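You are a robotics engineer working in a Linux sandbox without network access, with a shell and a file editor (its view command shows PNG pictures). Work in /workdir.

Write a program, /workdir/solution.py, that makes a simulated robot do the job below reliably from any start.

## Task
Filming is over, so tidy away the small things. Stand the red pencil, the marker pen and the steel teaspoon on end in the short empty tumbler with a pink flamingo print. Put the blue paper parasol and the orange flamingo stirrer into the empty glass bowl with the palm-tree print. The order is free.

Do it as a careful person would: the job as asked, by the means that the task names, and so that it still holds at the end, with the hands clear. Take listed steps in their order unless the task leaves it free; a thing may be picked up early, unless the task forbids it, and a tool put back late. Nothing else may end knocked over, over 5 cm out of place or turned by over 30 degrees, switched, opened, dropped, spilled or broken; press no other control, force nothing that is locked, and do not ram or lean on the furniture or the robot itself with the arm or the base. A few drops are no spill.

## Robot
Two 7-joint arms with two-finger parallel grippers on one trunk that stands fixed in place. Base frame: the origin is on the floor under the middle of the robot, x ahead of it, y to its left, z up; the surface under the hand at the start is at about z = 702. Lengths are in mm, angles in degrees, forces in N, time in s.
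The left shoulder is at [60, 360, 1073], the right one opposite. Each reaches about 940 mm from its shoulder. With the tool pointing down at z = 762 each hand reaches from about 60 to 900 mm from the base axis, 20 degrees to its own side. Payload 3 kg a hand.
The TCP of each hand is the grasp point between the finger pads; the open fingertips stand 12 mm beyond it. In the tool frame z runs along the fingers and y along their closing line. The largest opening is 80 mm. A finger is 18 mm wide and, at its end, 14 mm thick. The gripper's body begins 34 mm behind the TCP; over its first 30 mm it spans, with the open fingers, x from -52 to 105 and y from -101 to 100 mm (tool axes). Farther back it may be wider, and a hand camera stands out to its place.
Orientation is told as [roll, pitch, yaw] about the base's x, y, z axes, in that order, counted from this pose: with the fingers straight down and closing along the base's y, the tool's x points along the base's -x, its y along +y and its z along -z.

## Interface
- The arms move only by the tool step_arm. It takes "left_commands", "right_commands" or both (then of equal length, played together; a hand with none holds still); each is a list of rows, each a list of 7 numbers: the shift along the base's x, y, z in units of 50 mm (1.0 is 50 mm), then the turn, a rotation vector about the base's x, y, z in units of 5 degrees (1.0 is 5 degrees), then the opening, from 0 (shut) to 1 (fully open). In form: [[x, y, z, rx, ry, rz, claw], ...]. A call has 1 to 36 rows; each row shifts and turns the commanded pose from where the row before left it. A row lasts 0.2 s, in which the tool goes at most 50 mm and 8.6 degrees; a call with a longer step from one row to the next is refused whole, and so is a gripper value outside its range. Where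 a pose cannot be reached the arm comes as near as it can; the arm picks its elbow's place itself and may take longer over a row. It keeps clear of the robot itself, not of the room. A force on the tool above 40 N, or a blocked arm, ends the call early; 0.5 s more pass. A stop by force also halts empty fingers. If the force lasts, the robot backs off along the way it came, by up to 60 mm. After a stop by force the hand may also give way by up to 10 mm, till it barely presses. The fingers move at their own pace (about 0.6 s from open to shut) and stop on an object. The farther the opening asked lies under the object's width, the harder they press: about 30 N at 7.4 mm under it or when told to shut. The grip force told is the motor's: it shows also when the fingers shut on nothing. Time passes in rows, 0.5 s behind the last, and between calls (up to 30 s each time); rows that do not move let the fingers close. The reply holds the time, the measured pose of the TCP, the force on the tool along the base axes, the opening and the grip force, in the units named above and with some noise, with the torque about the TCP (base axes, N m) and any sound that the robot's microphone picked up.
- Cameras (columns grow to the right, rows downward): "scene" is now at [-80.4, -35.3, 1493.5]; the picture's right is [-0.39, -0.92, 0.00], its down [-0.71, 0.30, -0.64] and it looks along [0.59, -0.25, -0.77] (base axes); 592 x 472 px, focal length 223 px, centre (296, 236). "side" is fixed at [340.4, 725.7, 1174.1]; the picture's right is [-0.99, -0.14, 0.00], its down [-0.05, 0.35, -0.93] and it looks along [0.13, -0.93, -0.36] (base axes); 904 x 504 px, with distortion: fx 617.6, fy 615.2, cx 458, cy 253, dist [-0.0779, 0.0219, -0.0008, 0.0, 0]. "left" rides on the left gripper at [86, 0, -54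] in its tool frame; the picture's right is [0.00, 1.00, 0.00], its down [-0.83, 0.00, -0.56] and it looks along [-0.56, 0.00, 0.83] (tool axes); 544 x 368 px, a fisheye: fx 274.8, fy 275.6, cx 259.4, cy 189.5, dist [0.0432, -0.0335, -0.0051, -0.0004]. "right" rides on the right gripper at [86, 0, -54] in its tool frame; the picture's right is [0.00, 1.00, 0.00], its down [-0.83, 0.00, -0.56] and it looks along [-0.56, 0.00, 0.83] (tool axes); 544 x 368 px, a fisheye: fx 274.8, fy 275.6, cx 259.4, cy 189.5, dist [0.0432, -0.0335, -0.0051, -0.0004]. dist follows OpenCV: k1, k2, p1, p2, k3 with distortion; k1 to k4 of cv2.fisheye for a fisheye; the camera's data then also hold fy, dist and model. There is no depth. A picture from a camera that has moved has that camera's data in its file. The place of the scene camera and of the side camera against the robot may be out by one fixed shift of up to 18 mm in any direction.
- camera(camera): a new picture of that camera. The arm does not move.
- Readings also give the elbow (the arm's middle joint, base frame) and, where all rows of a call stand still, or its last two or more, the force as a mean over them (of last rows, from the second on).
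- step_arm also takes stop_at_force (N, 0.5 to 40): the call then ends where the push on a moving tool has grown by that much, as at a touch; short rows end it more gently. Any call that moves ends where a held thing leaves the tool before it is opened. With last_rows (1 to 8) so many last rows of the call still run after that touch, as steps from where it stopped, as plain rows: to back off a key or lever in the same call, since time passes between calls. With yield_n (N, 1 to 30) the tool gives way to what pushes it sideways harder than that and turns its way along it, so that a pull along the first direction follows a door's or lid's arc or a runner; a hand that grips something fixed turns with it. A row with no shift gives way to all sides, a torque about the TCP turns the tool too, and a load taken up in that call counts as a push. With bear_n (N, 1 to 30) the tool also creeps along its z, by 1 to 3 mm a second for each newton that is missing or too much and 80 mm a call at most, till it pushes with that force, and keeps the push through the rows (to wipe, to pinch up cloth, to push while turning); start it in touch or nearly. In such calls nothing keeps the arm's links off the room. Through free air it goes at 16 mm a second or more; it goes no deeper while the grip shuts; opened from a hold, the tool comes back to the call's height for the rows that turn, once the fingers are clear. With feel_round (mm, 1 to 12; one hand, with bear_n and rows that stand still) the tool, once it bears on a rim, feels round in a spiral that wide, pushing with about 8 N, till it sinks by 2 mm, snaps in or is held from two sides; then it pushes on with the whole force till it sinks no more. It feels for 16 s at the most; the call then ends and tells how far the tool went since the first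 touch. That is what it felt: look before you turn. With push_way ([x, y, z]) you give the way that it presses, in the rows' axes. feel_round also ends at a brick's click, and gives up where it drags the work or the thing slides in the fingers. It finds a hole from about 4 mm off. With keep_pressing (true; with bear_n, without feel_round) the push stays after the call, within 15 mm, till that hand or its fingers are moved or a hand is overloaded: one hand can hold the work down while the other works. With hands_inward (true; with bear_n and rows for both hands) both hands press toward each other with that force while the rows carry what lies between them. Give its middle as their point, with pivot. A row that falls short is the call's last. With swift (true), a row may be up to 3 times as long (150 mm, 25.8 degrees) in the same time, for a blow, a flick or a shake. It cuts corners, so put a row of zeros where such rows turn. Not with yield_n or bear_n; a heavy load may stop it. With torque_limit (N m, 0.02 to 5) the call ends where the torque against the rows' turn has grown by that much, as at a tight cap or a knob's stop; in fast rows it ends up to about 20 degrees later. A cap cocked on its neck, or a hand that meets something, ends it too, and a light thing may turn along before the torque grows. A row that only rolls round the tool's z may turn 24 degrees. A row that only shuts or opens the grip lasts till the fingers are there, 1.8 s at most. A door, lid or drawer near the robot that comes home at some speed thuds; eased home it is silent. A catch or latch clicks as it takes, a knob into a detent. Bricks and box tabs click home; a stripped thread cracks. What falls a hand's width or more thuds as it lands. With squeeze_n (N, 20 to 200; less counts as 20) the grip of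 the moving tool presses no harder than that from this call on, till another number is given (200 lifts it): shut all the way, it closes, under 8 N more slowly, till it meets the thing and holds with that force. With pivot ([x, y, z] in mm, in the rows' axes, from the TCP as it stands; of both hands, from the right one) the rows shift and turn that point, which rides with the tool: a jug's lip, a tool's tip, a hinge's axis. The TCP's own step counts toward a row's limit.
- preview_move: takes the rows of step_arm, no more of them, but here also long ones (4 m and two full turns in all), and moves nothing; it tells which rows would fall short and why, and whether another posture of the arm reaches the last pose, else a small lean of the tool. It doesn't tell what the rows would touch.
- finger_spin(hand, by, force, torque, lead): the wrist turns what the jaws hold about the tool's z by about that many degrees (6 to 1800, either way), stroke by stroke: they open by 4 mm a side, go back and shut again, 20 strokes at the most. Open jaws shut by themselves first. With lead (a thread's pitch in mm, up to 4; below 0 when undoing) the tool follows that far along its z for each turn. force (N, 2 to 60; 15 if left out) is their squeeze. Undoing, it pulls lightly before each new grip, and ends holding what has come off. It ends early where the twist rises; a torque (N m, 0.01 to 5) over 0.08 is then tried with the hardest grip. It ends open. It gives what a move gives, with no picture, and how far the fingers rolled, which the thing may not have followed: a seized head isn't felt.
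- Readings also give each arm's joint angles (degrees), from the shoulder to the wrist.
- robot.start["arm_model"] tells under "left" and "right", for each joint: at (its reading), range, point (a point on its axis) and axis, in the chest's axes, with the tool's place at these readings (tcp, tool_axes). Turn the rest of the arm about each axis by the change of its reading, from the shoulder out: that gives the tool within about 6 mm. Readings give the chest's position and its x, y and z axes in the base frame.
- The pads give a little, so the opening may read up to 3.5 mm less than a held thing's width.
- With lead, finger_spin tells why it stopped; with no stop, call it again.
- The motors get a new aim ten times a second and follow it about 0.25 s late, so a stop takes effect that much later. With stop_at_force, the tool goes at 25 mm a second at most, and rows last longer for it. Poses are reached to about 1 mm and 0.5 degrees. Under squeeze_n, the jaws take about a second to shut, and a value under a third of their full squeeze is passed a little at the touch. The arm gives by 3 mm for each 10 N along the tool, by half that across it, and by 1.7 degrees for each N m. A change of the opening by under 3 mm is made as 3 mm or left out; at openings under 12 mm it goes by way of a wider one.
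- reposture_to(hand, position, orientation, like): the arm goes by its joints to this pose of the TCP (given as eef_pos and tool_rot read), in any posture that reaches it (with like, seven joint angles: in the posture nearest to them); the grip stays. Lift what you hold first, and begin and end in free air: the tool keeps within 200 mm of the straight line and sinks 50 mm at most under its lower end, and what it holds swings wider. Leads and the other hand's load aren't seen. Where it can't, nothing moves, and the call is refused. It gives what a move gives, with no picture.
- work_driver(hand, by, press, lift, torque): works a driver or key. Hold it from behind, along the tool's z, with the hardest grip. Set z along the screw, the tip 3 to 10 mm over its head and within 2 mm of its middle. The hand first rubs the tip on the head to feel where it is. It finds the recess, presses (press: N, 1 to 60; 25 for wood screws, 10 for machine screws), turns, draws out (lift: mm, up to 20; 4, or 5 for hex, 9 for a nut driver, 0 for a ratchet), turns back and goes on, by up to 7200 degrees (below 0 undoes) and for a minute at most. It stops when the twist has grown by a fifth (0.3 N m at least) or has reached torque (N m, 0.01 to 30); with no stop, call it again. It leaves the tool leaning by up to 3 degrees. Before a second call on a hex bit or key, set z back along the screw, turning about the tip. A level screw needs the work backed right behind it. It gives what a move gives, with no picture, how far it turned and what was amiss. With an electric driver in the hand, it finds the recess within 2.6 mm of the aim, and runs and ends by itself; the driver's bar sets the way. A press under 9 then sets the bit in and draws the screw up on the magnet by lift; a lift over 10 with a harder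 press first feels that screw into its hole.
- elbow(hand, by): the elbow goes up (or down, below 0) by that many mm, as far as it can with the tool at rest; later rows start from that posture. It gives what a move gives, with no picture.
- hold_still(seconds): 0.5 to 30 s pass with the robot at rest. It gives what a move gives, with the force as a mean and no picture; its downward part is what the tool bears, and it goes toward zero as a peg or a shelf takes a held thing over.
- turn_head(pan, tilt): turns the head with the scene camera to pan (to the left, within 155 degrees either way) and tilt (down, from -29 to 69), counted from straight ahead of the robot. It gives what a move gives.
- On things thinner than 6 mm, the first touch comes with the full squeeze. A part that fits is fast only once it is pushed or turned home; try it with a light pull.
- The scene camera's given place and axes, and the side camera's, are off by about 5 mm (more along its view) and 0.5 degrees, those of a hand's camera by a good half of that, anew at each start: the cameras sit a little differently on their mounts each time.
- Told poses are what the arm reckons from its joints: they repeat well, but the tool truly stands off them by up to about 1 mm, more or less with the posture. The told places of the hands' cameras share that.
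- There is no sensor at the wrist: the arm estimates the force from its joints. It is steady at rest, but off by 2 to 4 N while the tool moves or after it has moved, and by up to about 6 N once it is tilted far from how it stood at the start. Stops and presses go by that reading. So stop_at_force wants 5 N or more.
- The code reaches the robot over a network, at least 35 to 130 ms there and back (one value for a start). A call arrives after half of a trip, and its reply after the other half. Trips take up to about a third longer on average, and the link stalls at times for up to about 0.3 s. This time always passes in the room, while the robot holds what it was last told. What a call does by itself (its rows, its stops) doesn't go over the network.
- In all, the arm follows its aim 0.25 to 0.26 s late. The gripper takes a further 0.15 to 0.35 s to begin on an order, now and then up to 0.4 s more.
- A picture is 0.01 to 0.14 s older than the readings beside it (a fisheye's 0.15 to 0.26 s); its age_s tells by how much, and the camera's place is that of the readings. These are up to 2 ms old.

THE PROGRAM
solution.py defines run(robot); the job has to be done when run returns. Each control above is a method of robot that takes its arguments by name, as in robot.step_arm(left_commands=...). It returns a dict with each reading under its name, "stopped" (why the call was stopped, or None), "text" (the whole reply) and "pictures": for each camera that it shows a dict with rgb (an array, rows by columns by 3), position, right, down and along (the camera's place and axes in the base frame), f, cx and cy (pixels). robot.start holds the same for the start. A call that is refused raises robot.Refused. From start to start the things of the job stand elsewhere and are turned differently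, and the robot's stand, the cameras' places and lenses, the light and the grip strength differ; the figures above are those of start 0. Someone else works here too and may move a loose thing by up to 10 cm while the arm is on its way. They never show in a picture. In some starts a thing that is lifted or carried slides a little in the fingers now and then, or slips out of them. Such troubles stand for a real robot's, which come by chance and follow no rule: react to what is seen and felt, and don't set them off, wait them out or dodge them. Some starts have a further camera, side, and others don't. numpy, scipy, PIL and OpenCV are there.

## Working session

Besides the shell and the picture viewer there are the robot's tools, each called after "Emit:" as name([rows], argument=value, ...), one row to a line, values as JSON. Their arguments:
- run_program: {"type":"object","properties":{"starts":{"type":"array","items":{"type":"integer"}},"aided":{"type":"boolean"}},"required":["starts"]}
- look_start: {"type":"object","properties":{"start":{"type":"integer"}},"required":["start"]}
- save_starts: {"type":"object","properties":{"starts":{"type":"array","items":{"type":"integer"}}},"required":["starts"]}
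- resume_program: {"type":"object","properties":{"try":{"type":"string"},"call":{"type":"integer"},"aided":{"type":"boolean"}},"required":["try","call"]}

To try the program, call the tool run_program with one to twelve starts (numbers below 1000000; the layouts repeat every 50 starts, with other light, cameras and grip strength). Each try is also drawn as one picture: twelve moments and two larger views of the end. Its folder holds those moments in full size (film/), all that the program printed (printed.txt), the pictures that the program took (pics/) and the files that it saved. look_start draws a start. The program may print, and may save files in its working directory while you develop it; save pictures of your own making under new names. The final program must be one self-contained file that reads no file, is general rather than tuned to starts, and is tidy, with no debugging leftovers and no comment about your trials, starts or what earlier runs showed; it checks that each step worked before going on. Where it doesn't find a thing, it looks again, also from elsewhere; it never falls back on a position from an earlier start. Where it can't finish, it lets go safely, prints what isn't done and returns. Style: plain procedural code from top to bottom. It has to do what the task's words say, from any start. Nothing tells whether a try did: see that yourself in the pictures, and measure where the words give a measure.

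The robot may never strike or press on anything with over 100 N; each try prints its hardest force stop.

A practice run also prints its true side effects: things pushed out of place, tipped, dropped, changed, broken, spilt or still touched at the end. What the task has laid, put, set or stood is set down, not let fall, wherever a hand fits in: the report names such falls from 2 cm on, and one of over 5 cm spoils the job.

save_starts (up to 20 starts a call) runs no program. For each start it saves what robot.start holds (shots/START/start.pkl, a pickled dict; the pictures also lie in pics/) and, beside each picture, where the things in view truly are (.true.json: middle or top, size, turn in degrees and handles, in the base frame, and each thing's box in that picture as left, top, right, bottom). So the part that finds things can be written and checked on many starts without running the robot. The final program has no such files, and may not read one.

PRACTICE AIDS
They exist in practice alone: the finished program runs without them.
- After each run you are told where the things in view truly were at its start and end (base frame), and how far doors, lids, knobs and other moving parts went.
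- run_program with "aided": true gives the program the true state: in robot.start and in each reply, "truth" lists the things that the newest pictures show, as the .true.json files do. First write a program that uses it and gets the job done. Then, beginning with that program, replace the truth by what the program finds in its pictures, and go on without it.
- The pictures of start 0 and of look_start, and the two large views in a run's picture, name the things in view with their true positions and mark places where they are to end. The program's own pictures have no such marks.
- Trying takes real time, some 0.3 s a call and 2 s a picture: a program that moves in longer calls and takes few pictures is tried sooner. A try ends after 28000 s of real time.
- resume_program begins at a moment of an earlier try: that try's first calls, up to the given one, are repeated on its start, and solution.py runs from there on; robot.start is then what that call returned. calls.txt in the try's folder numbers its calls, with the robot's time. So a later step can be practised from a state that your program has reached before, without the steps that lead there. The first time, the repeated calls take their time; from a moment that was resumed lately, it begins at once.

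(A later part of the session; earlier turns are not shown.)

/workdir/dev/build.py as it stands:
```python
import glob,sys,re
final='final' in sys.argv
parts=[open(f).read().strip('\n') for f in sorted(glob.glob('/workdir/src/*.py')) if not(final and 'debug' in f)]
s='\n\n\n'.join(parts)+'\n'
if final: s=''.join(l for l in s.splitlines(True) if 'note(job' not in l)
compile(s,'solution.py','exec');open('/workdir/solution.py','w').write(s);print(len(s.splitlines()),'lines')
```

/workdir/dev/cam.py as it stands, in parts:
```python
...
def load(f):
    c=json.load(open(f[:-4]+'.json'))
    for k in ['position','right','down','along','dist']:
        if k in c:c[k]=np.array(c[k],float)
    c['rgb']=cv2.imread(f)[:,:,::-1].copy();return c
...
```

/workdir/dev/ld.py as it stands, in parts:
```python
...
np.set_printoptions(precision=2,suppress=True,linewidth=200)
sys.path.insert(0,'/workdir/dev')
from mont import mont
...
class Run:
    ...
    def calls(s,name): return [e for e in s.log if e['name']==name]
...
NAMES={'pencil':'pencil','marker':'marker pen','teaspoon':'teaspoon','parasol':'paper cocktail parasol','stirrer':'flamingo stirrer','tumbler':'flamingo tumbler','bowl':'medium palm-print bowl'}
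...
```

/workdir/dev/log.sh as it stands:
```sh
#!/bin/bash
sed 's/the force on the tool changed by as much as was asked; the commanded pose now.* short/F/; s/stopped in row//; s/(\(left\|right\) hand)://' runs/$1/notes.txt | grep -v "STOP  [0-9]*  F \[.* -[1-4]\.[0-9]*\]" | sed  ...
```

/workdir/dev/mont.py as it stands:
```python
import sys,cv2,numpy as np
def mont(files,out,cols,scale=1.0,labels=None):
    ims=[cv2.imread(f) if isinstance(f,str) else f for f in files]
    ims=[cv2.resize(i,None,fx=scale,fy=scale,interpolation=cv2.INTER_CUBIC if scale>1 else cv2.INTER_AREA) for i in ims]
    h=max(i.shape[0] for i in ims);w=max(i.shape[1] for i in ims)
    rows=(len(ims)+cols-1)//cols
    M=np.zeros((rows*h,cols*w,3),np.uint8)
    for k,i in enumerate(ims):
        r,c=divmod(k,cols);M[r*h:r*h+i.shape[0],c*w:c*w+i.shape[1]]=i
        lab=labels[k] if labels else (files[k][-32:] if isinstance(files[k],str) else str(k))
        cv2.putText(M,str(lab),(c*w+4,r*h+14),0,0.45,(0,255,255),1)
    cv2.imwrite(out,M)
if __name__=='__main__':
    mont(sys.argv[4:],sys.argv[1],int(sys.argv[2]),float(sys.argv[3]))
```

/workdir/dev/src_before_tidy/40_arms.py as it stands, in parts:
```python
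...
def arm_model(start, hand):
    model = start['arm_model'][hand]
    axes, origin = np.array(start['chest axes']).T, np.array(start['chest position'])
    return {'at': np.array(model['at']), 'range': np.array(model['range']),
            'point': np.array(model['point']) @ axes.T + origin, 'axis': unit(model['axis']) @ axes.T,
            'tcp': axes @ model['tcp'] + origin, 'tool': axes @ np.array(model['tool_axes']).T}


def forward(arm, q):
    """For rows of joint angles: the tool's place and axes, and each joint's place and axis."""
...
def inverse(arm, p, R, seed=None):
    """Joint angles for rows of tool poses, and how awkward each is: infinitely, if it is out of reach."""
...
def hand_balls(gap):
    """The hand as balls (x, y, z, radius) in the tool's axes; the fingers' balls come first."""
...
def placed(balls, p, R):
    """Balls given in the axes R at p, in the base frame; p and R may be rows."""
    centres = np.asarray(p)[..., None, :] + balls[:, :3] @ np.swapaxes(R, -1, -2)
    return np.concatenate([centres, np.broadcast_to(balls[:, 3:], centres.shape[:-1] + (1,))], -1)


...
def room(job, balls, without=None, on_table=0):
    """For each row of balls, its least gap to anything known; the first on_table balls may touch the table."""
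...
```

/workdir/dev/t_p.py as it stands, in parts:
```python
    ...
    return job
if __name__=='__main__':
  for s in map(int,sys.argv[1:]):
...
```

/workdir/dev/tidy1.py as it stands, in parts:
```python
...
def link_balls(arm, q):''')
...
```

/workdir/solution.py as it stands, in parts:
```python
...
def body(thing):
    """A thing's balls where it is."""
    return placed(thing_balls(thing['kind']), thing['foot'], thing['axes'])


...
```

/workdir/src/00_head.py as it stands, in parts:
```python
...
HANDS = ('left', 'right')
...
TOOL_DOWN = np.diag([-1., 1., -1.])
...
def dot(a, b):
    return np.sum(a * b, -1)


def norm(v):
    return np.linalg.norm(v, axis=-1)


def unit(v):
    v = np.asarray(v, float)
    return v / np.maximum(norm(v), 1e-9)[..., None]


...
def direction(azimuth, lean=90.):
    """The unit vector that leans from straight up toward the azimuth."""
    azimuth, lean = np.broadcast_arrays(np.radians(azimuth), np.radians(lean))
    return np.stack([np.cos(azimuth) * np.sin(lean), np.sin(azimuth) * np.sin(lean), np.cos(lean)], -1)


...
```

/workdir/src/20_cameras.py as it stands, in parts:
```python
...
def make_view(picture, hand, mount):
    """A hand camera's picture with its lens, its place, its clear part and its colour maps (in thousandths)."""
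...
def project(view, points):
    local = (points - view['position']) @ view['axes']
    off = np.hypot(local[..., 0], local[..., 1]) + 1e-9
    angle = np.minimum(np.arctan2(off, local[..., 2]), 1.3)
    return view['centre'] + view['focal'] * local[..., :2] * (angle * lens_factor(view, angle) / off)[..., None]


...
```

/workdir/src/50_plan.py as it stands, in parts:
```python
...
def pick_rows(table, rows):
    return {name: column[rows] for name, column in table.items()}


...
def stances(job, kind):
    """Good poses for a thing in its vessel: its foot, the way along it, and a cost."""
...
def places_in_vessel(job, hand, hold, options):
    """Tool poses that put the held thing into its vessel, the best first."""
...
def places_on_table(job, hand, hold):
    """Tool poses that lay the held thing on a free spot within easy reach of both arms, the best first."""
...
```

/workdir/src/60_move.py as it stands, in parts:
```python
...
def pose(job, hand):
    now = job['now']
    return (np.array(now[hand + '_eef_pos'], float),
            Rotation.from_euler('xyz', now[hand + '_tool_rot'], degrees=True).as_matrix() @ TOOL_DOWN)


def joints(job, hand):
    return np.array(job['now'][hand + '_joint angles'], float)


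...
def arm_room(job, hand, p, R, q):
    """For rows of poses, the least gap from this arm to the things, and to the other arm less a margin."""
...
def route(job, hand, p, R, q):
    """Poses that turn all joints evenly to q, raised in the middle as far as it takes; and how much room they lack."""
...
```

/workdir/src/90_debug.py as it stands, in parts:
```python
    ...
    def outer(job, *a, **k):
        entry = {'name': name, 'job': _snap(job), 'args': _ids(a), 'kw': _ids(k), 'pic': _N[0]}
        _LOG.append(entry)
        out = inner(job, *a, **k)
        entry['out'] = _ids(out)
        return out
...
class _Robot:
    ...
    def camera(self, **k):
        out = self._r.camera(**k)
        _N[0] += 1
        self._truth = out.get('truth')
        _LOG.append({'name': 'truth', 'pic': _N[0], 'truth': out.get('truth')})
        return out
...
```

View /workdir/runs/021_start554/film.png

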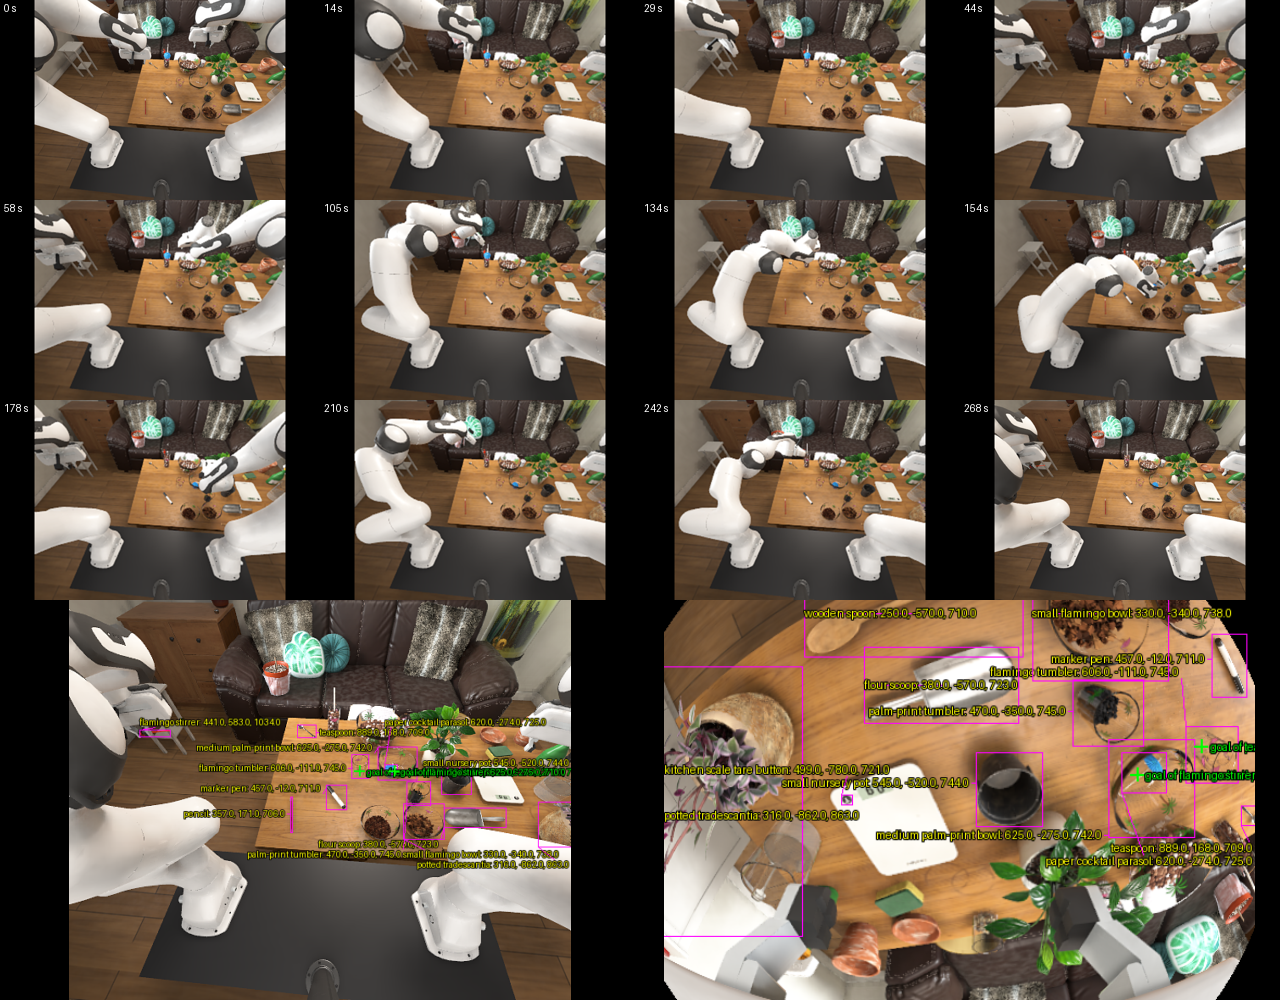

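```bash
cd /workdir && cat > dev/t_554.py <<'EOF'
import sys; sys.path.insert(0,'/workdir/dev')
import ld; from ld import *
ld.note=lambda *a:None
r=Run('021_start554')
e=r.calls('pick_up')[-1]; job=e['job']; thing,plan=e['args']; hand=plan['hand']
job['hold'][hand]={**plan['hold'],'gap':18}; del job['things']['stirrer']; job['gap'][hand]=0
def put(job,hand,p,R,q):
    job['now'][hand+'_eef_pos']=p; job['now'][hand+'_tool_rot']=Rotation.from_matrix(R@TOOL_DOWN).as_euler('xyz',degrees=True); job['now'][hand+'_joint angles']=q
p,R=plan['p']+plan['after'],plan['R']; q=inverse(job['arms'][hand],p[None],R[None],plan['q'])[0][0]; put(job,hand,p,R,q)
print('at',p,q)
pl=places_in_vessel(job,hand,job['hold'][hand],stances(job,'stirrer')); place=pick_rows(pl,0)
P,RR=place['p']+place['before'],place['R']; Q=inverse(job['arms'][hand],P[None],RR[None],place['q'])[0][0]; print('to',P,Q)
if __name__=='__main__':
    path,lack=route(job,hand,P,RR,Q); print(lack,np.array([x for x,_ in path]).round()[::2].tolist())
    arm=job['arms'][hand]; share=np.linspace(0,1,25); ang=q+np.outer(share,Q-q); ev,tu=forward(arm,ang)[:2]
    print(np.c_[ev,arm_room(job,hand,ev,tu,ang),room(job,placed(body(job['hold'][hand]),ev,tu)),ang[:,3]].round())
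    t=places_on_table(job,hand,job['hold'][hand]); print(len(t['cost']),t['cost'][:5]); print(job['hold'][hand])
EOF
python3 dev/t_554.py; tail -22 runs/021_start554/calls.txt
```

```text
at [ 886.96   96.88 1058.78] [-2.65 51.27 24.78 63.88 60.45 39.45 90.87]
to [ 626.29 -170.51  936.3 ] [ 43.13  51.99  -0.    58.82   0.01  69.2  -46.86]
18.0 [[878.0, 78.0, 1253.0], [859.0, 41.0, 1242.0], [838.0, 7.0, 1230.0], [816.0, -24.0, 1218.0], [793.0, -52.0, 1205.0], [769.0, -77.0, 1192.0], [746.0, -98.0, 1180.0], [723.0, -116.0, 1169.0], [701.0, -131.0, 1159.0], [680.0, -144.0, 1150.0], [661.0, -155.0, 1143.0], [643.0, -163.0, 1139.0], [626.0, -171.0, 936.0]]
[[ 887.   97. 1059.   24.   24.   64.]
 [ 878.   77. 1053.   16.   16.   64.]
 [ 868.   57. 1047.   10.   10.   63.]
 [ 858.   39. 1041.    5.    5.   63.]
 [ 847.   21. 1035.   -3.   -3.   63.]
 [ 836.    3. 1029.    4.    4.   63.]
 [ 824.  -13. 1022.   14.   14.   63.]
 [ 813.  -29. 1016.   28.   28.   62.]
 [ 801.  -43. 1009.   44.   44.   62.]
 [ 789.  -57. 1003.   55.   62.   62.]
 [ 776.  -70.  996.   55.   66.   62.]
 [ 764.  -82.  990.   55.   67.   62.]
 [ 752.  -93.  983.   55.   70.   61.]
 [ 740. -103.  977.   55.   71.   61.]
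 [ 728. -113.  971.   55.   72.   61.]
 [ 716. -121.  966.   55.   71.   61.]
 [ 705. -129.  961.   55.   65.   61.]
 [ 694. -136.  956.   41.   41.   60.]
 [ 683. -143.  951.   26.   26.   60.]
 [ 672. -149.  947.   24.   24.   60.]
 [ 662. -154.  944.    1.    1.   60.]
 [ 653. -159.  941.   -1.   -1.   59.]
 [ 643. -163.  939.   21.   21.   59.]
 [ 635. -167.  937.   46.   46.   59.]
 [ 626. -171.  936.   55.   57.   59.]]
0 []
{'kind': 'stirrer', 'foot': array([-144.99,   -0.  ,  103.52]), 'axes': array([[-0.51, -0.26,  0.82],
       [-0.45,  0.89, -0.  ],
       [-0.73, -0.37, -0.57]]), 'gap': 18}
62 203.1 s camera
63 209.7 s step_arm
64 209.7 s camera
65 217.0 s step_arm
66 217.1 s camera
67 228.1 s step_arm
68 235.7 s step_arm
69 235.8 s camera
70 237.0 s step_arm
71 239.6 s step_arm
72 241.5 s step_arm
73 243.1 s step_arm
74 245.7 s step_arm
75 252.2 s step_arm
76 253.3 s step_arm
77 254.1 s step_arm
78 255.2 s step_arm
79 256.0 s step_arm
80 256.9 s step_arm
81 258.1 s step_arm
82 266.2 s step_arm
83 268.4 s step_arm
```

```bash
cd /workdir && python3 - <<'EOF'
import sys; sys.path.insert(0,'/workdir/dev')
from ld import *
r=Run('021_start614'); last=None
t={e['pic']:e['job']['now']['t'] for e in r.log if 'job' in e}
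for i,T in r.truth.items():
    b=T.get(NAMES['bowl'])
    if b and (last is None or norm(np.array(b['centre'])-last)>0.8): last=np.array(b['centre']); print(i,t.get(i),last)
EOF
bash dev/log.sh 021_start614 | sed -n '/^ 29/,/^ 45/p' | head -40; cat dev/t_pl.py; bash dev/log.sh 021_start209 | grep -i teasp
```

```text
1 None [ 591. -132.  742.]
39 None [ 586. -152.  742.]
 295 rec stirrer bow 0.92 tab 0.33 [591. -95. 760.] [0.01 0.87 0.5 ]
 295 rec parasol bow 0.61 [ 588. -128.  727.] [0.94 0.1  0.34]
 316 track tumbler 0 [0. 0.]
 316 rec teaspoon tab 0.82 [822.  70. 709.] [0.97 0.25 0.  ]
 316 PLAN teaspoon left table cost 1.23 total 8.23 z 22 tilt -12 flip -1 gap 49
 323 pregrip 0.08 [-1.3  5.6  0. ]
 332 track tumbler 0.12 [ 1.2 -4.8]
 332 rec teaspoon tab 0.70 [854.  25. 709.] [0.89 0.46 0.  ]
 332 PLAN teaspoon left table cost 4.43 total 11.4 z 22 tilt -35 flip -1 gap 49
 342 left OFF [2.3 1.2 1.6] 0.2 [ 18.   86.   29.5  40.  -76.2  52.6 -89.1]
 344 grip teaspoon 26.5 for 29.0 [ 1.6 -0.4  0.9]
 377 track bowl 0.08 [71.4 14.8]
 377 rec teaspoon tum 0.28 tab 0.85 [622.  35. 709.] [-0.83 -0.55  0.  ]
 377 PLAN teaspoon left tumbler cost 4.52 total 8.4 z 90 tilt 0 flip 1 gap 35
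 393 grip teaspoon 1.9 for 7.0 [-0.6 -0.2  1.6]
 396 place teaspoon cost 3.7 tilt 68 az -150 change 99
 407 hold teaspoon 0.50 0.54 by 18.0 gap 1.9
 415 lowered, short 0.8
 415 track tumbler 0.16 [2.  0.6]
 443 track bowl 0.13 [ -8.8 -23.1]
 443 rec teaspoon tum 0.56 tab 0.33 [539. 157. 771.] [-0.52 -0.15  0.84]
 468 rec marker tab 0.94 [261. -71. 711.] [-0.53  0.85  0.  ]
 468 PLAN marker right tumbler cost 2.15 total 4.98 z 118 tilt 25 flip 1 gap 38
 488 grip marker 15.7 for 18.0 [ 0.6  0.  -0.5]
 491 place marker cost 2.8 tilt 63 az 114 change 99
 504 hold marker 0.57 0.57 by 8.0 gap 15.7
 512 lowered, short 2.8
 542 rec marker tum 0.77 tab 0.35 [565. 173. 773.] [ 0.5  -0.03  0.87]
 559 track tumbler 0 [0. 0.]
 559 rec pencil tab 0.94 [277. 123. 706.] [0.43 0.91 0.  ]
 559 PLAN pencil right tumbler cost 0.277 total 2.18 z 138 tilt 25 flip 1 gap 27
 593 grip pencil 6.8 for 7.4 [-0.1 -0.1  0.1]
 596 place pencil cost 1.9 tilt 42 az 105 change 99
 609 hold pencil 0.97 0.97 by 3.0 gap 6.8
 617 lowered, short 1.2
 643 rec pencil tum 0.78 tab 0.38 [534. 182. 789.] [-0.12  0.45  0.88]
 643 rec marker tum 0.69 tab 0.36 [563. 181. 778.] [0.4  0.01 0.92]
# re-recognise and plan at logged moments: RUN:kind:time
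import sys;sys.path.insert(0,'dev')
from ld import *
import copy
for a in sys.argv[1:]:
    d,kind,t=a.split(':');r=Run(d)
    e=min([e for e in r.calls('recognise') if e['args'][0]==kind],key=lambda e:abs(e['job']['now']['t']-float(t)))
    job=copy.deepcopy(e['job']);job.setdefault('misses',{k:[] for k in GOAL});job.setdefault('doubted',[])
    th=recognise(job,*r.un(list(e['args'])));t0=time.time()
    if not th: continue
    plan=plan_move(job,th) or plan_rake(job,th)
    print('   ->',a,plan and {k:np.round(plan[k],1).tolist() if k not in('hand','goal') else plan[k] for k in('hand','goal','cost','total','z','tilt','flip','skew','way') if k in plan},'%.1fs'%(time.time()-t0))
  59 rec teaspoon tum 0.29 bow 0.42 tab 0.85 [907. 291. 709.] [ 0.81 -0.58  0.  ]
 314 rec teaspoon tum 0.24 tab 0.69 [907. 292. 709.] [ 0.82 -0.57  0.  ]
 314 PLAN teaspoon NONE
 571 rec teaspoon tum 0.41 tab 0.77 [909. 292. 709.] [ 0.83 -0.56  0.  ]
 571 PLAN teaspoon left table cost 2.93 total 9.93 z 22 tilt -12 flip 1 gap 59
 583 grip teaspoon 28.9 for 29.0 [-0.6  0.5  1.2]
 611 rec teaspoon tab 0.77 [537.  14. 709.] [-0.98 -0.21  0.  ]
 611 PLAN teaspoon left tumbler cost 0.895 total 7.17 z 90 tilt 25 flip 1 gap 27
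 629 grip teaspoon 6.5 for 7.0 [0.8 0.  1. ]
 632 place teaspoon cost 6.2 tilt 53 az -106 change 99
 644 hold teaspoon 0.59 0.57 by 5.0 gap 6.5
 678 rec teaspoon tum 0.54 tab 0.30 [728. 228. 780.] [-0.01 -0.43  0.9 ]
```

```bash
cd /workdir && grep -n camera runs/021_start614/calls.txt | awk '{print NR": "$2}' | sed -n '30,46p' | tr '\n' ' '; python3 - <<'EOF'
import sys; sys.path.insert(0,'/workdir/dev')
from ld import *
r=Run('021_start614')
for i in range(33,46): print(i,r.vs[i]['hand'],{k:np.round(r.truth[i][NAMES[k]]['centre']).tolist() for k in('bowl','teaspoon','tumbler') if NAMES[k] in r.truth[i]})
for e in r.calls('pick_up')+r.calls('let_go'):
    t=e['job']['now']['t']
    if 325<t<420:
        a=e['args']; pl=a[1]
        print(e['name'],round(t),e['pic'],pl['p'].round(),'z',pl['R'][:,2],'x',pl['R'][:,0],'y',pl['R'][:,1],pl['q'].round(),pl.get('skew'),pl['cost'],e['job']['rims']['bowl'])
EOF
```

```text
30: 283.6 31: 288.7 32: 295.0 33: 309.0 34: 316.6 35: 323.0 36: 326.6 37: 331.7 38: 338.3 39: 369.1 40: 377.2 41: 386.7 42: 407.5 43: 407.7 44: 415.4 45: 429.5 46: 436.2 33 left {'bowl': [591.0, -132.0, 742.0], 'teaspoon': [820.0, 69.0, 709.0], 'tumbler': [551.0, 167.0, 745.0]}
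34 left {'bowl': [591.0, -132.0, 742.0], 'teaspoon': [820.0, 69.0, 709.0], 'tumbler': [551.0, 167.0, 745.0]}
35 left {'bowl': [591.0, -132.0, 742.0], 'teaspoon': [853.0, 26.0, 709.0], 'tumbler': [551.0, 167.0, 745.0]}
36 left {'bowl': [591.0, -132.0, 742.0], 'teaspoon': [853.0, 26.0, 709.0], 'tumbler': [551.0, 167.0, 745.0]}
37 left {'bowl': [591.0, -132.0, 742.0], 'teaspoon': [853.0, 26.0, 709.0], 'tumbler': [551.0, 167.0, 745.0]}
38 left {'bowl': [591.0, -132.0, 742.0], 'teaspoon': [853.0, 26.0, 709.0], 'tumbler': [551.0, 167.0, 745.0]}
39 left {'bowl': [586.0, -152.0, 742.0], 'teaspoon': [623.0, 35.0, 709.0], 'tumbler': [551.0, 167.0, 745.0]}
40 left {'bowl': [586.0, -152.0, 742.0], 'teaspoon': [623.0, 35.0, 709.0], 'tumbler': [551.0, 167.0, 745.0]}
41 left {'bowl': [586.0, -152.0, 742.0], 'teaspoon': [623.0, 35.0, 709.0], 'tumbler': [551.0, 167.0, 745.0]}
42 right {'bowl': [586.0, -152.0, 742.0], 'teaspoon': [545.0, 161.0, 900.0], 'tumbler': [551.0, 167.0, 745.0]}
43 left {'bowl': [586.0, -152.0, 742.0], 'teaspoon': [545.0, 161.0, 900.0], 'tumbler': [551.0, 167.0, 745.0]}
44 right {'bowl': [586.0, -152.0, 742.0], 'teaspoon': [544.0, 158.0, 786.0], 'tumbler': [552.0, 167.0, 745.0]}
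45 left {'bowl': [586.0, -152.0, 742.0], 'teaspoon': [539.0, 156.0, 770.0], 'tumbler': [552.0, 167.0, 745.0]}
pick_up 332 37 [806.   0. 717.] z [ 0.51  0.26 -0.82] x [0.73 0.38 0.57] y [ 0.46 -0.89 -0.  ] [ 35.  82. -12.  45. -29.  40. -97.] 0.0 4.431962668535443 [ 592.9  -131.64  783.     85.  ]
pick_up 377 40 [604.  26. 719.] z [ 0.1  -0.14 -0.98] x [ 0.6   0.8  -0.06] y [ 0.8  -0.58  0.16] [  28.   47.    3.  109.    7.   15. -103.] 20.0 4.519512470137007 [ 592.9  -131.64  783.     85.  ]
let_go 362 38 [666.  67. 717.] z [-0.5  -0.29 -0.82] x [-0.71 -0.41  0.57] y [-0.5   0.87 -0.  ] [15. 68.  6. 63. 21. 74. 38.] None 1.8678213254528948 [ 592.9  -131.64  783.     85.  ]
let_go 415 44 [541. 161. 809.] z [-0.8  -0.46 -0.37] x [ 0.32  0.19 -0.93] y [ 0.5  -0.87  0.  ] [   2.   52.    7.   88.   32.   98. -153.] None 3.7047586785258866 [ 592.9  -131.64  783.     85.  ]
```

```bash
cd /workdir && cat > dev/t_post.py <<'EOF'
import sys; sys.path.insert(0,'/workdir/dev')
from ld import *
for d in sorted(sum([glob.glob('runs/%s_*'%a) for a in sys.argv[1:]],[])):
    if not os.path.exists(d+'/log.pkl'): continue
    r=Run(d); plan=None
    for e in r.log:
        if e['name']=='pick_up': plan=e['args'][1]; kind=e['args'][0]['kind']
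        if e['name']=='still_there' and plan is not None and plan['hand']==e['args'][0] and e['args'][1]['kind']==kind:
            job=e['job'];hand=plan['hand'];arm=job['arms'][hand];q0=joints(job,hand);tgt=plan
        elif e['name']=='let_go':
            job=e['job'];hand,tgt=e['args'][:2];arm=job['arms'][hand];q0=joints(job,hand)
        else: continue
        q=inverse(arm,tgt['p'][None],tgt['R'][None],q0)[0]
        a,b=room(job,link_balls(arm,tgt['q'][None]))[0],room(job,link_balls(arm,q))[0]
        if b<25: print(d[5:],e['name'][:5],round(job['now']['t']),kind,'planned %.0f actual %.0f'%(a,b),tgt['q'].round(),q[0].round(),'elbow z',forward(arm,tgt['q'][None])[2][0,3,2].round(),forward(arm,q)[2][0,3,2].round())
EOF
python3 dev/t_post.py 012 019 020 021
```

```text
(no output)
```

```bash
cd /workdir && python3 - <<'EOF'
import sys; sys.path.insert(0,'/workdir/dev')
from ld import *
r=Run('021_start614')
e=[e for e in r.calls('pick_up') if 325<e['job']['now']['t']<340][0]; job=e['job']; pl=e['args'][1]; arm=job['arms']['left']
s=[e for e in r.calls('still_there') if 335<e['job']['now']['t']<345][0]
for name,q in (('plan',pl['q']),('pre',joints(s['job'],'left')),('off',np.array([18,86,29.5,40,-76.2,52.6,-89.1]))):
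    B=link_balls(arm,q[None]); print(name,q.round(),'room',room(job,B).round(),'each',room(job,B[0][:,None]).round()); print('  joints at',forward(arm,q[None])[2][0][3:].round().tolist(),'tcp',forward(arm,q[None])[0].round())
print('hand',room(job,placed(hand_balls(49),pl['p'],pl['R'])[None],'teaspoon',14))
e=[e for e in r.calls('let_go') if 355<e['job']['now']['t']<370][0]; job=e['job']; q=joints(job,'left'); print(q,room(job,link_balls(arm,q[None])),room(job,placed(hand_balls(40),*pose(job,'left'))[None],'teaspoon',14))
EOF
sed -n '100,125p' runs/021_start614/calls.txt | tr '\n' ';'; ls runs/021_start614/film
```

```text
plan [ 35.  82. -12.  45. -29.  40. -97.] room [31.] each [ 85.  85.  85.  85.  85.  48.  31.  90. 102. 104.  95.  90.]
  joints at [[335.0, 188.0, 1038.0], [653.0, 19.0, 880.0], [653.0, 19.0, 880.0], [755.0, -26.0, 799.0]] tcp [[806.   0. 717.]]
pre [ 15.  72.  30.  60. -79.  54. -81.] room [77.] each [ 85.  85.  85.  85.  85.  85.  77.  90. 102. 104.  95.  90.]
  joints at [[361.0, 238.0, 1103.0], [640.0, 12.0, 944.0], [640.0, 12.0, 944.0], [724.0, -43.0, 848.0]] tcp [[775. -16. 766.]]
off [ 18.  86.  30.  40. -76.  53. -89.] room [46.] each [ 85.  85.  85.  85.  85.  59.  46.  90. 102. 104.  95.  90.]
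  joints at [[352.0, 222.0, 1023.0], [664.0, 26.0, 888.0], [664.0, 26.0, 888.0], [758.0, -25.0, 800.0]] tcp [[809.   2. 718.]]
hand [9.61]
[-1.7 74.3 34.3 62.6 -8.7 73.4 51.1] [85.] [21.42]
100 323.0 s camera;101 326.5 s step_arm;102 326.6 s camera;103 331.6 s step_arm;104 331.7 s camera;105 338.3 s step_arm;106 338.3 s camera;107 339.7 s step_arm;108 342.3 s step_arm;109 344.5 s step_arm;110 345.7 s step_arm;111 347.5 s step_arm;112 355.7 s step_arm;113 358.1 s step_arm;114 359.5 s step_arm;115 361.9 s step_arm;116 363.7 s step_arm;117 366.1 s step_arm;118 369.0 s step_arm;119 369.1 s camera;120 377.1 s step_arm;121 377.2 s camera;122 386.6 s step_arm;123 386.7 s camera;124 388.3 s step_arm;125 391.2 s step_arm;00_0s.png
01_30s.png
02_52s.png
03_118s.png
04_157s.png
05_187s.png
06_243s.png
07_289s.png
08_364s.png
09_453s.png
10_535s.png
11_654s.png
```

```bash
cd /workdir && cat > solution.py <<'EOF'
def run(robot):
    for cam in ('scene','left'):
        out = robot.camera(camera=cam)
        print(cam, out['left_eef_pos'], out['left_joint angles'])
        for t in out['truth']:
            if t['name'] in ('teaspoon','medium palm-print bowl'): print('  ', {k:v for k,v in t.items() if k!='box'})
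EOF
```

```text
(no output)
```

Emit:
resume_program(try="021_start614", call=111, aided=true)

```text
start 614: the program crashed; ended at 348 s after 1 calls; force stops 0; side effects: teaspoon is still touched; picture: runs/022_start614/film.png
truly, at the start (base frame, mm): pencil middle [277.0, 122.0, 706.0], turned -115.0 degrees; flamingo tumbler middle [551.0, 167.0, 745.0], turned 65.0 degrees; marker pen middle [262.0, -73.0, 711.0], turned -58.0 degrees; teaspoon middle [820.0, 69.0, 709.0], turned -165.0 degrees; paper cocktail parasol middle [871.0, -31.0, 830.0], turned -85.0 degrees; medium palm-print bowl middle [591.0, -132.0, 742.0], turned -136.0 degrees; flamingo stirrer middle [888.0, -21.0, 808.0], turned -89.0 degrees; palm-print tumbler middle [470.0, -400.0, 745.0], turned -90.0 degrees; potted climbing plant middle [740.0, -520.0, 815.0], turned -90.0 degrees; big palm-print bowl middle [850.0, -256.0, 758.0], turned -90.0 degrees; small nursery pot middle [545.0, -570.0, 744.0], turned -90.0 degrees; small flamingo bowl middle [330.0, -390.0, 738.0], turned -90.0 degrees; small palm-print bowl middle [310.0, -230.0, 738.0], turned -90.0 degrees; spotted paper straw middle [892.0, -35.0, 825.0], turned -88.0 degrees
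truly, at the end (base frame, mm): pencil middle [277.0, 122.0, 706.0], turned -115.0 degrees; flamingo tumbler middle [551.0, 167.0, 745.0], turned 65.0 degrees; marker pen middle [262.0, -73.0, 711.0], turned -58.0 degrees; teaspoon middle [835.0, 19.0, 806.0], turned -149.0 degrees; paper cocktail parasol middle [585.0, -147.0, 725.0], turned 84.0 degrees; medium palm-print bowl middle [586.0, -152.0, 742.0], turned -140.0 degrees; flamingo stirrer middle [590.0, -119.0, 760.0], turned 61.0 degrees; tall flamingo glass middle [879.0, -30.0, 782.0], turned -90.0 degrees; spotted paper straw middle [890.0, -39.0, 826.0], turned -75.0 degrees; big palm-print bowl middle [850.0, -256.0, 758.0], turned -90.0 degrees; pull-out reading board middle [950.0, -265.0, 662.0], slid to 150.0 (shut 0.0, open 150.0); flour scoop middle [380.0, -620.0, 723.0], turned -90.0 degrees; small nursery pot middle [545.0, -570.0, 744.0], turned -90.0 degrees; small flamingo bowl middle [330.0, -390.0, 738.0], turned -90.0 degrees; palm-print tumbler middle [470.0, -400.0, 745.0], turned -90.0 degrees; wooden spoon middle [250.0, -620.0, 710.0], turned -90.0 degrees
truly, parts that move: left table drawer slides from 0 (shut) to 300 (open) mm: 0 at the start, 0 to 0 on the way, 0 at the end; pull-out reading board slides from 0 (shut) to 150 (open) mm: 150 at the start, 150 to 150 on the way, 150 at the end
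Traceback (most recent call last):
  File "solution.py", line 4, in run
    print(cam, out['left_eef_pos'], out['left_joint angles'])
               ~~~^^^^^^^^^^^^^^^^
KeyError: 'left_eef_pos'
```

```bash
cd /workdir && python3 dev/build.py && python3 - <<'EOF'
import sys; sys.path.insert(0,'/workdir/dev')
from ld import *
r=Run('021_start614')
e=[e for e in r.calls('pick_up') if 325<e['job']['now']['t']<340][0]; job=e['job']; pl=e['args'][1]; arm=job['arms']['left']
q=np.array([18,86,29.5,40,-76.2,52.6,-89.1]); p,R,P,A=forward(arm,q[None]); P=P[0];A=A[0]
for j in range(7): print(j,P[j].round(),A[j].round(2))
w=P[4]; back=unit(A[4]*dot(P[3]-P[4],A[4])); side=A[5]; third=np.cross(back,side)
c=np.array([591,-132,783.]); ring=c+85*direction(np.arange(40,120,10.))
print('rim in wrist axes (back, aside, third)'); print(np.c_[np.arange(40,120,10),((ring-w)@np.c_[back,side,third]).round()])
print(link_balls(arm,q[None])[0].round())
print(arm['range'])
EOF
ls runs/022_start614 runs/022_start614/film runs/022_start614/pics
```

```text
1515 lines
0 [  60.  360. 1073.] [ 0.  0. -1.]
1 [  60.  360. 1073.] [0.31 0.95 0.  ]
2 [ 360.  263. 1095.] [-0.95  0.31 -0.07]
3 [ 352.  222. 1023.] [ 0.3   0.82 -0.49]
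4 [664.  26. 888.] [-0.67  0.55  0.5 ]
5 [664.  26. 888.] [0.73 0.36 0.57]
6 [758. -25. 800.] [-0.51 -0.26  0.82]
rim in wrist axes (back, aside, third)
[[  40. -105. -104.  -11.]
 [  50.  -92. -108.   -4.]
 [  60.  -79. -113.    1.]
 [  70.  -67. -121.    4.]
 [  80.  -55. -130.    5.]
 [  90.  -45. -140.    4.]
 [ 100.  -35. -152.    1.]
 [ 110.  -28. -164.   -4.]]
[[ 352.  222. 1023.   65.]
 [ 404.  190. 1001.   65.]
 [ 456.  157.  978.   65.]
 [ 508.  124.  956.   65.]
 [ 560.   91.  933.   65.]
 [ 612.   59.  911.   65.]
 [ 664.   26.  888.   65.]
 [ 726.   57.  937.   60.]
 [ 686.   90.  967.   48.]
 [ 635.  117.  989.   46.]
 [ 570.  138.  999.   55.]
 [ 504.  158. 1009.   60.]]
[[-164.  164.]
 [ -99.   99.]
 [-164.  164.]
 [   6.  174.]
 [-164.  164.]
 [ -33.  179.]
 [-209.  119.]]
runs/022_start614:
calls.txt
film
film.png
pics
printed.txt
solution.py

runs/022_start614/film:
00_0s.png
01_22s.png
02_37s.png
03_59s.png
04_118s.png
05_149s.png
06_166s.png
07_202s.png
08_243s.png
09_289s.png
10_327s.png
11_348s.png

runs/022_start614/pics:
141_scene.json
141_scene.png
```

```bash
cd /workdir && cat > dev/t_bulge.py <<'EOF'
import sys; sys.path.insert(0,'/workdir/dev')
from ld import *
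import json
st=pickle.load(open(sorted(glob.glob('shots/*/start.pkl'))[0],'rb'))
ims=[]
for name in ('scene','side'):
    c=st['pictures'][name]; im=cv2.resize(np.ascontiguousarray(np.array(c['rgb'])[:,:,:3]),None,fx=1.6 if name=='scene' else 1.1,fy=1.6 if name=='scene' else 1.1); k=1.6 if name=='scene' else 1.1
    A=np.array([c['right'],c['down'],c['along']]).T
    for hand in HANDS:
        arm=arm_model(st,hand); q=np.array(st[hand+'_joint angles'])[None]
        if name=='scene': print(hand,q,forward(arm,q)[3][0].round(2).tolist())
        for i,b in enumerate(link_balls(arm,q)[0]):
            l=(b[:3]-c['position'])@A
            if l[2]>50: cv2.circle(im,(int(k*(c['cx']+c['f']*l[0]/l[2])),int(k*(c['cy']+c['f']*l[1]/l[2]))),int(k*c['f']*b[3]/l[2]),(255,0,0) if i>6 else (0,0,255),1)
    ims.append(im)
W=max(i.shape[1] for i in ims); cv2.imwrite('view/a.png',np.vstack([np.pad(i,((0,0),(0,W-i.shape[1]),(0,0))) for i in ims])[:,:,::-1])
EOF
python3 dev/t_bulge.py
```

```text
left [[ 13.5  -2.1   5.1 119.4   0.2  62.7  18.4]] [[0.0, 0.0, -1.0], [0.23, 0.97, 0.0], [0.04, -0.01, -1.0], [0.32, 0.95, 0.0], [-0.84, 0.28, 0.46], [0.32, 0.95, 0.0], [0.0, -0.0, 1.0]]
right [[  4.9   2.3   2.2 116.6  -0.1  61.1   7.2]] [[0.0, 0.0, 1.0], [-0.09, 1.0, 0.0], [0.04, 0.0, 1.0], [-0.12, 0.99, 0.0], [0.87, 0.11, -0.48], [-0.12, 0.99, -0.0], [0.0, 0.0, -1.0]]
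```

View /workdir/view/a.png

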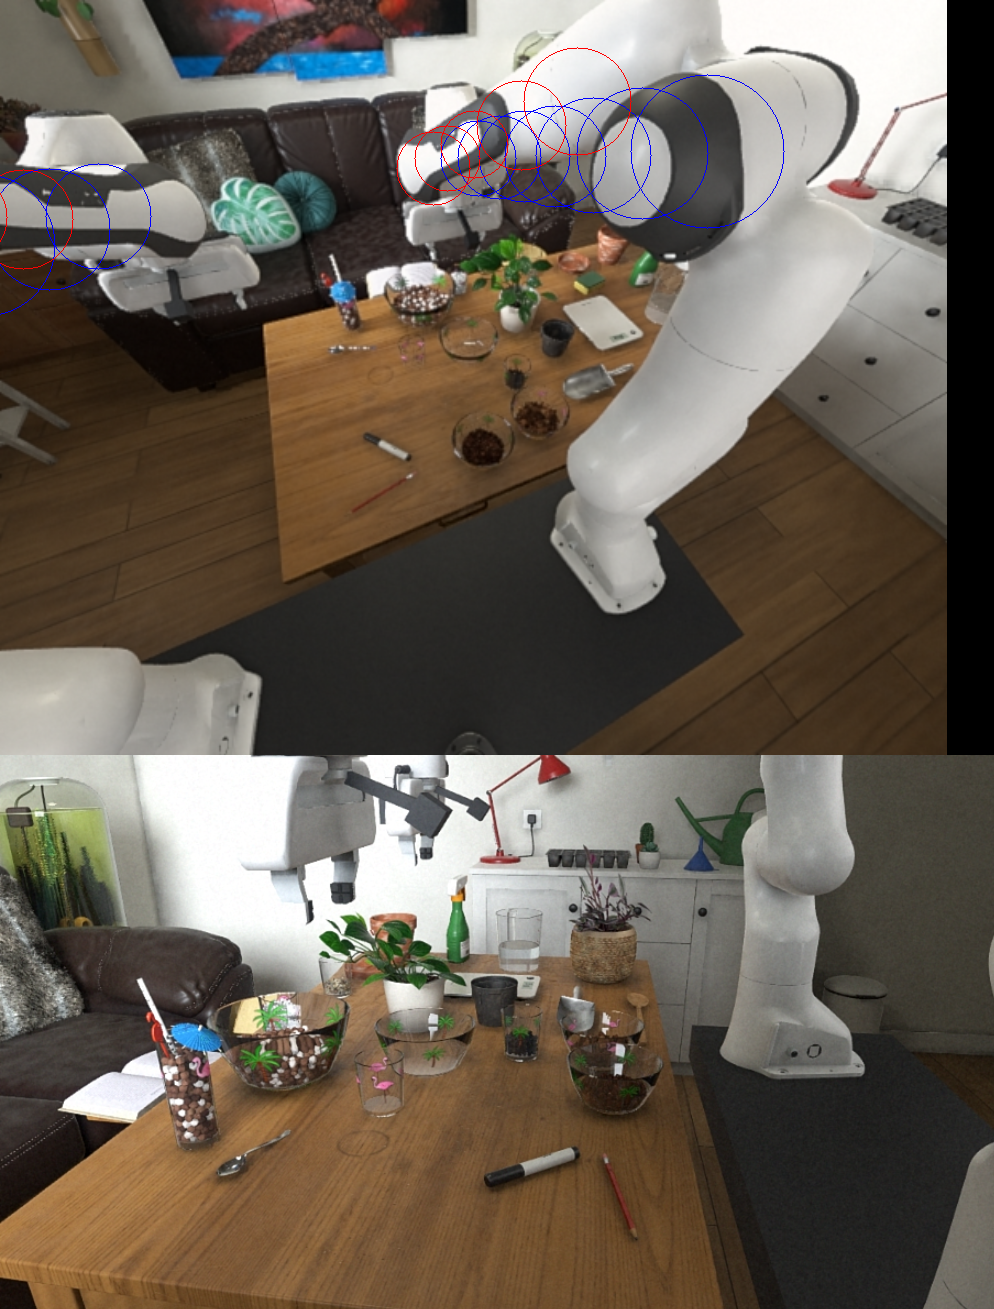

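```bash
cd /workdir && cat > solution.py <<'EOF'
import pickle
def run(robot):
    s = robot.start
    print(s['left_eef_pos'], s['left_joint angles'], s['left_contact_force'], s['left_elbow'])
    robot.turn_head(pan=5, tilt=45)
    for cam in ('scene', 'side', 'right'):
        try:
            out = robot.camera(camera=cam)
        except robot.Refused as e:
            print(e); continue
        for t in out['truth']:
            if t['name'] in ('flamingo stirrer', 'medium palm-print bowl'): print('  ', cam, t['name'], t['centre'])
EOF
```

```text
(no output)
```

Emit:
resume_program(try="021_start614", call=108, aided=true)

```text
start 614: the program ran to its end; ended at 344 s after 4 calls; force stops 0; side effects: stirrer is still touched; picture: runs/023_start614/film.png
truly, at the start (base frame, mm): pencil middle [277.0, 122.0, 706.0], turned -115.0 degrees; flamingo tumbler middle [551.0, 167.0, 745.0], turned 65.0 degrees; marker pen middle [262.0, -73.0, 711.0], turned -58.0 degrees; teaspoon middle [820.0, 69.0, 709.0], turned -165.0 degrees; paper cocktail parasol middle [871.0, -31.0, 830.0], turned -85.0 degrees; medium palm-print bowl middle [591.0, -132.0, 742.0], turned -136.0 degrees; flamingo stirrer middle [888.0, -21.0, 808.0], turned -89.0 degrees; palm-print tumbler middle [470.0, -400.0, 745.0], turned -90.0 degrees; potted climbing plant middle [740.0, -520.0, 815.0], turned -90.0 degrees; big palm-print bowl middle [850.0, -256.0, 758.0], turned -90.0 degrees; small nursery pot middle [545.0, -570.0, 744.0], turned -90.0 degrees; small flamingo bowl middle [330.0, -390.0, 738.0], turned -90.0 degrees; small palm-print bowl middle [310.0, -230.0, 738.0], turned -90.0 degrees; spotted paper straw middle [892.0, -35.0,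 825.0], turned -88.0 degrees
truly, at the end (base frame, mm): pencil middle [277.0, 122.0, 706.0], turned -115.0 degrees; flamingo tumbler middle [551.0, 167.0, 745.0], turned 65.0 degrees; marker pen middle [262.0, -73.0, 711.0], turned -58.0 degrees; teaspoon middle [853.0, 26.0, 709.0], turned -153.0 degrees; paper cocktail parasol middle [586.0, -142.0, 731.0], turned 85.0 degrees; medium palm-print bowl middle [588.0, -144.0, 749.0], turned -140.0 degrees; flamingo stirrer middle [592.0, -110.0, 761.0], turned 123.0 degrees; tall flamingo glass middle [879.0, -30.0, 782.0], turned -90.0 degrees; spotted paper straw middle [890.0, -39.0, 826.0], turned -75.0 degrees; big palm-print bowl middle [850.0, -256.0, 758.0], turned -90.0 degrees; pull-out reading board middle [950.0, -265.0, 662.0], slid to 150.0 (shut 0.0, open 150.0); flour scoop middle [380.0, -620.0, 723.0], turned -90.0 degrees; small nursery pot middle [545.0, -570.0, 744.0], turned -90.0 degrees; small flamingo bowl middle [330.0, -390.0, 738.0], turned -90.0 degrees; palm-print tumbler middle [470.0, -400.0, 745.0], turned -90.0 degrees; open plant book middle [1107.0, -258.0, 682.0], turned -97.0 degrees
truly, parts that move: left table drawer slides from 0 (shut) to 300 (open) mm: 0 at the start, 0 to 0 on the way, 0 at the end; pull-out reading board slides from 0 (shut) to 150 (open) mm: 150 at the start, 150 to 150 on the way, 150 at the end
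[808.4, 1.5, 717.6] [18.0, 86.0, 29.5, 40.0, -76.2, 52.6, -89.1] [2.0, 1.7, 1.0] [351.9, 222.1, 1023.0]
   scene medium palm-print bowl [588.0, -144.0, 749.0]
   scene flamingo stirrer [592.0, -110.0, 761.0]
   side medium palm-print bowl [588.0, -144.0, 749.0]
   side flamingo stirrer [592.0, -110.0, 761.0]
   right medium palm-print bowl [588.0, -144.0, 749.0]
   right flamingo stirrer [592.0, -110.0, 761.0]
```

```bash
cd /workdir && python3 dev/build.py; ls runs/023_start614/pics; cat runs/023_start614/printed.txt
```

```text
1515 lines
138_scene.json
138_scene.png
139_side.json
139_side.png
140_right.json
140_right.png
[808.4, 1.5, 717.6] [18.0, 86.0, 29.5, 40.0, -76.2, 52.6, -89.1] [2.0, 1.7, 1.0] [351.9, 222.1, 1023.0]
   scene medium palm-print bowl [588.0, -144.0, 749.0]
   scene flamingo stirrer [592.0, -110.0, 761.0]
   side medium palm-print bowl [588.0, -144.0, 749.0]
   side flamingo stirrer [592.0, -110.0, 761.0]
   right medium palm-print bowl [588.0, -144.0, 749.0]
   right flamingo stirrer [592.0, -110.0, 761.0]
```

```bash
cd /workdir && cat > dev/t_bulge2.py <<'EOF'
import sys; sys.path.insert(0,'/workdir/dev')
from ld import *
import json
r=Run('021_start614'); job=r.calls('pick_up')[0]['job']; arm=job['arms']['left']
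q=np.array([[18.0, 86.0, 29.5, 40.0, -76.2, 52.6, -89.1]])
ims=[]
for f in sorted(glob.glob('runs/023_start614/pics/*.png')):
    c=cam.load(f); k=4 if 'scene' in f else 1.7 if 'side' in f else 3
    im=cv2.resize(np.ascontiguousarray(np.array(c['rgb'])[:,:,:3]),None,fx=k,fy=k,interpolation=cv2.INTER_CUBIC)
    A=np.array([c['right'],c['down'],c['along']]).T
    def px(P):
        l=(P-c['position'])@A
        if 'right' in f:
            v=make_view(c,'right',np.zeros(6)); return k*project(v,P),k*c['f']/norm(l)
        u=l[:2]/l[2]; r2=u@u; d=c.get('dist') or [0,0]; u=u*(1+d[0]*r2+d[1]*r2*r2)
        return k*(np.array([c['cx'],c['cy']])+c['f']*u),k*c['f']/l[2]
    for i,b in enumerate(link_balls(arm,q)[0]):
        u,s=px(b[:3]); cv2.circle(im,tuple(int(x) for x in u),int(s*b[3]),(255,0,0) if i>6 else (0,0,255),1)
    u,_=px(np.array([640,0,860.])); x,y=(int(np.clip(u[0]-320,0,im.shape[1]-640)),int(np.clip(u[1]-280,0,im.shape[0]-520)))
    ims.append(im[y:y+520,x:x+640])
ims.append(ims[0]*0)
cv2.imwrite('view/a.png',np.vstack([np.hstack(ims[:2]),np.hstack(ims[2:4])])[:,:,::-1])
EOF
python3 dev/t_bulge2.py
```

```text
Traceback (most recent call last):
  File "/workdir/dev/t_bulge2.py", line 18, in <module>
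    u,s=px(b[:3]); cv2.circle(im,tuple(int(x) for x in u),int(s*b[3]),(255,0,0) if i>6 else (0,0,255),1)
        ~~^^^^^^^
  File "/workdir/dev/t_bulge2.py", line 15, in px
    u=l[:2]/l[2]; r2=u@u; d=c.get('dist') or [0,0]; u=u*(1+d[0]*r2+d[1]*r2*r2)
                            ^^^^^^^^^^^^^^^^^^^^^^
ValueError: The truth value of an array with more than one element is ambiguous. Use a.any() or a.all()
```

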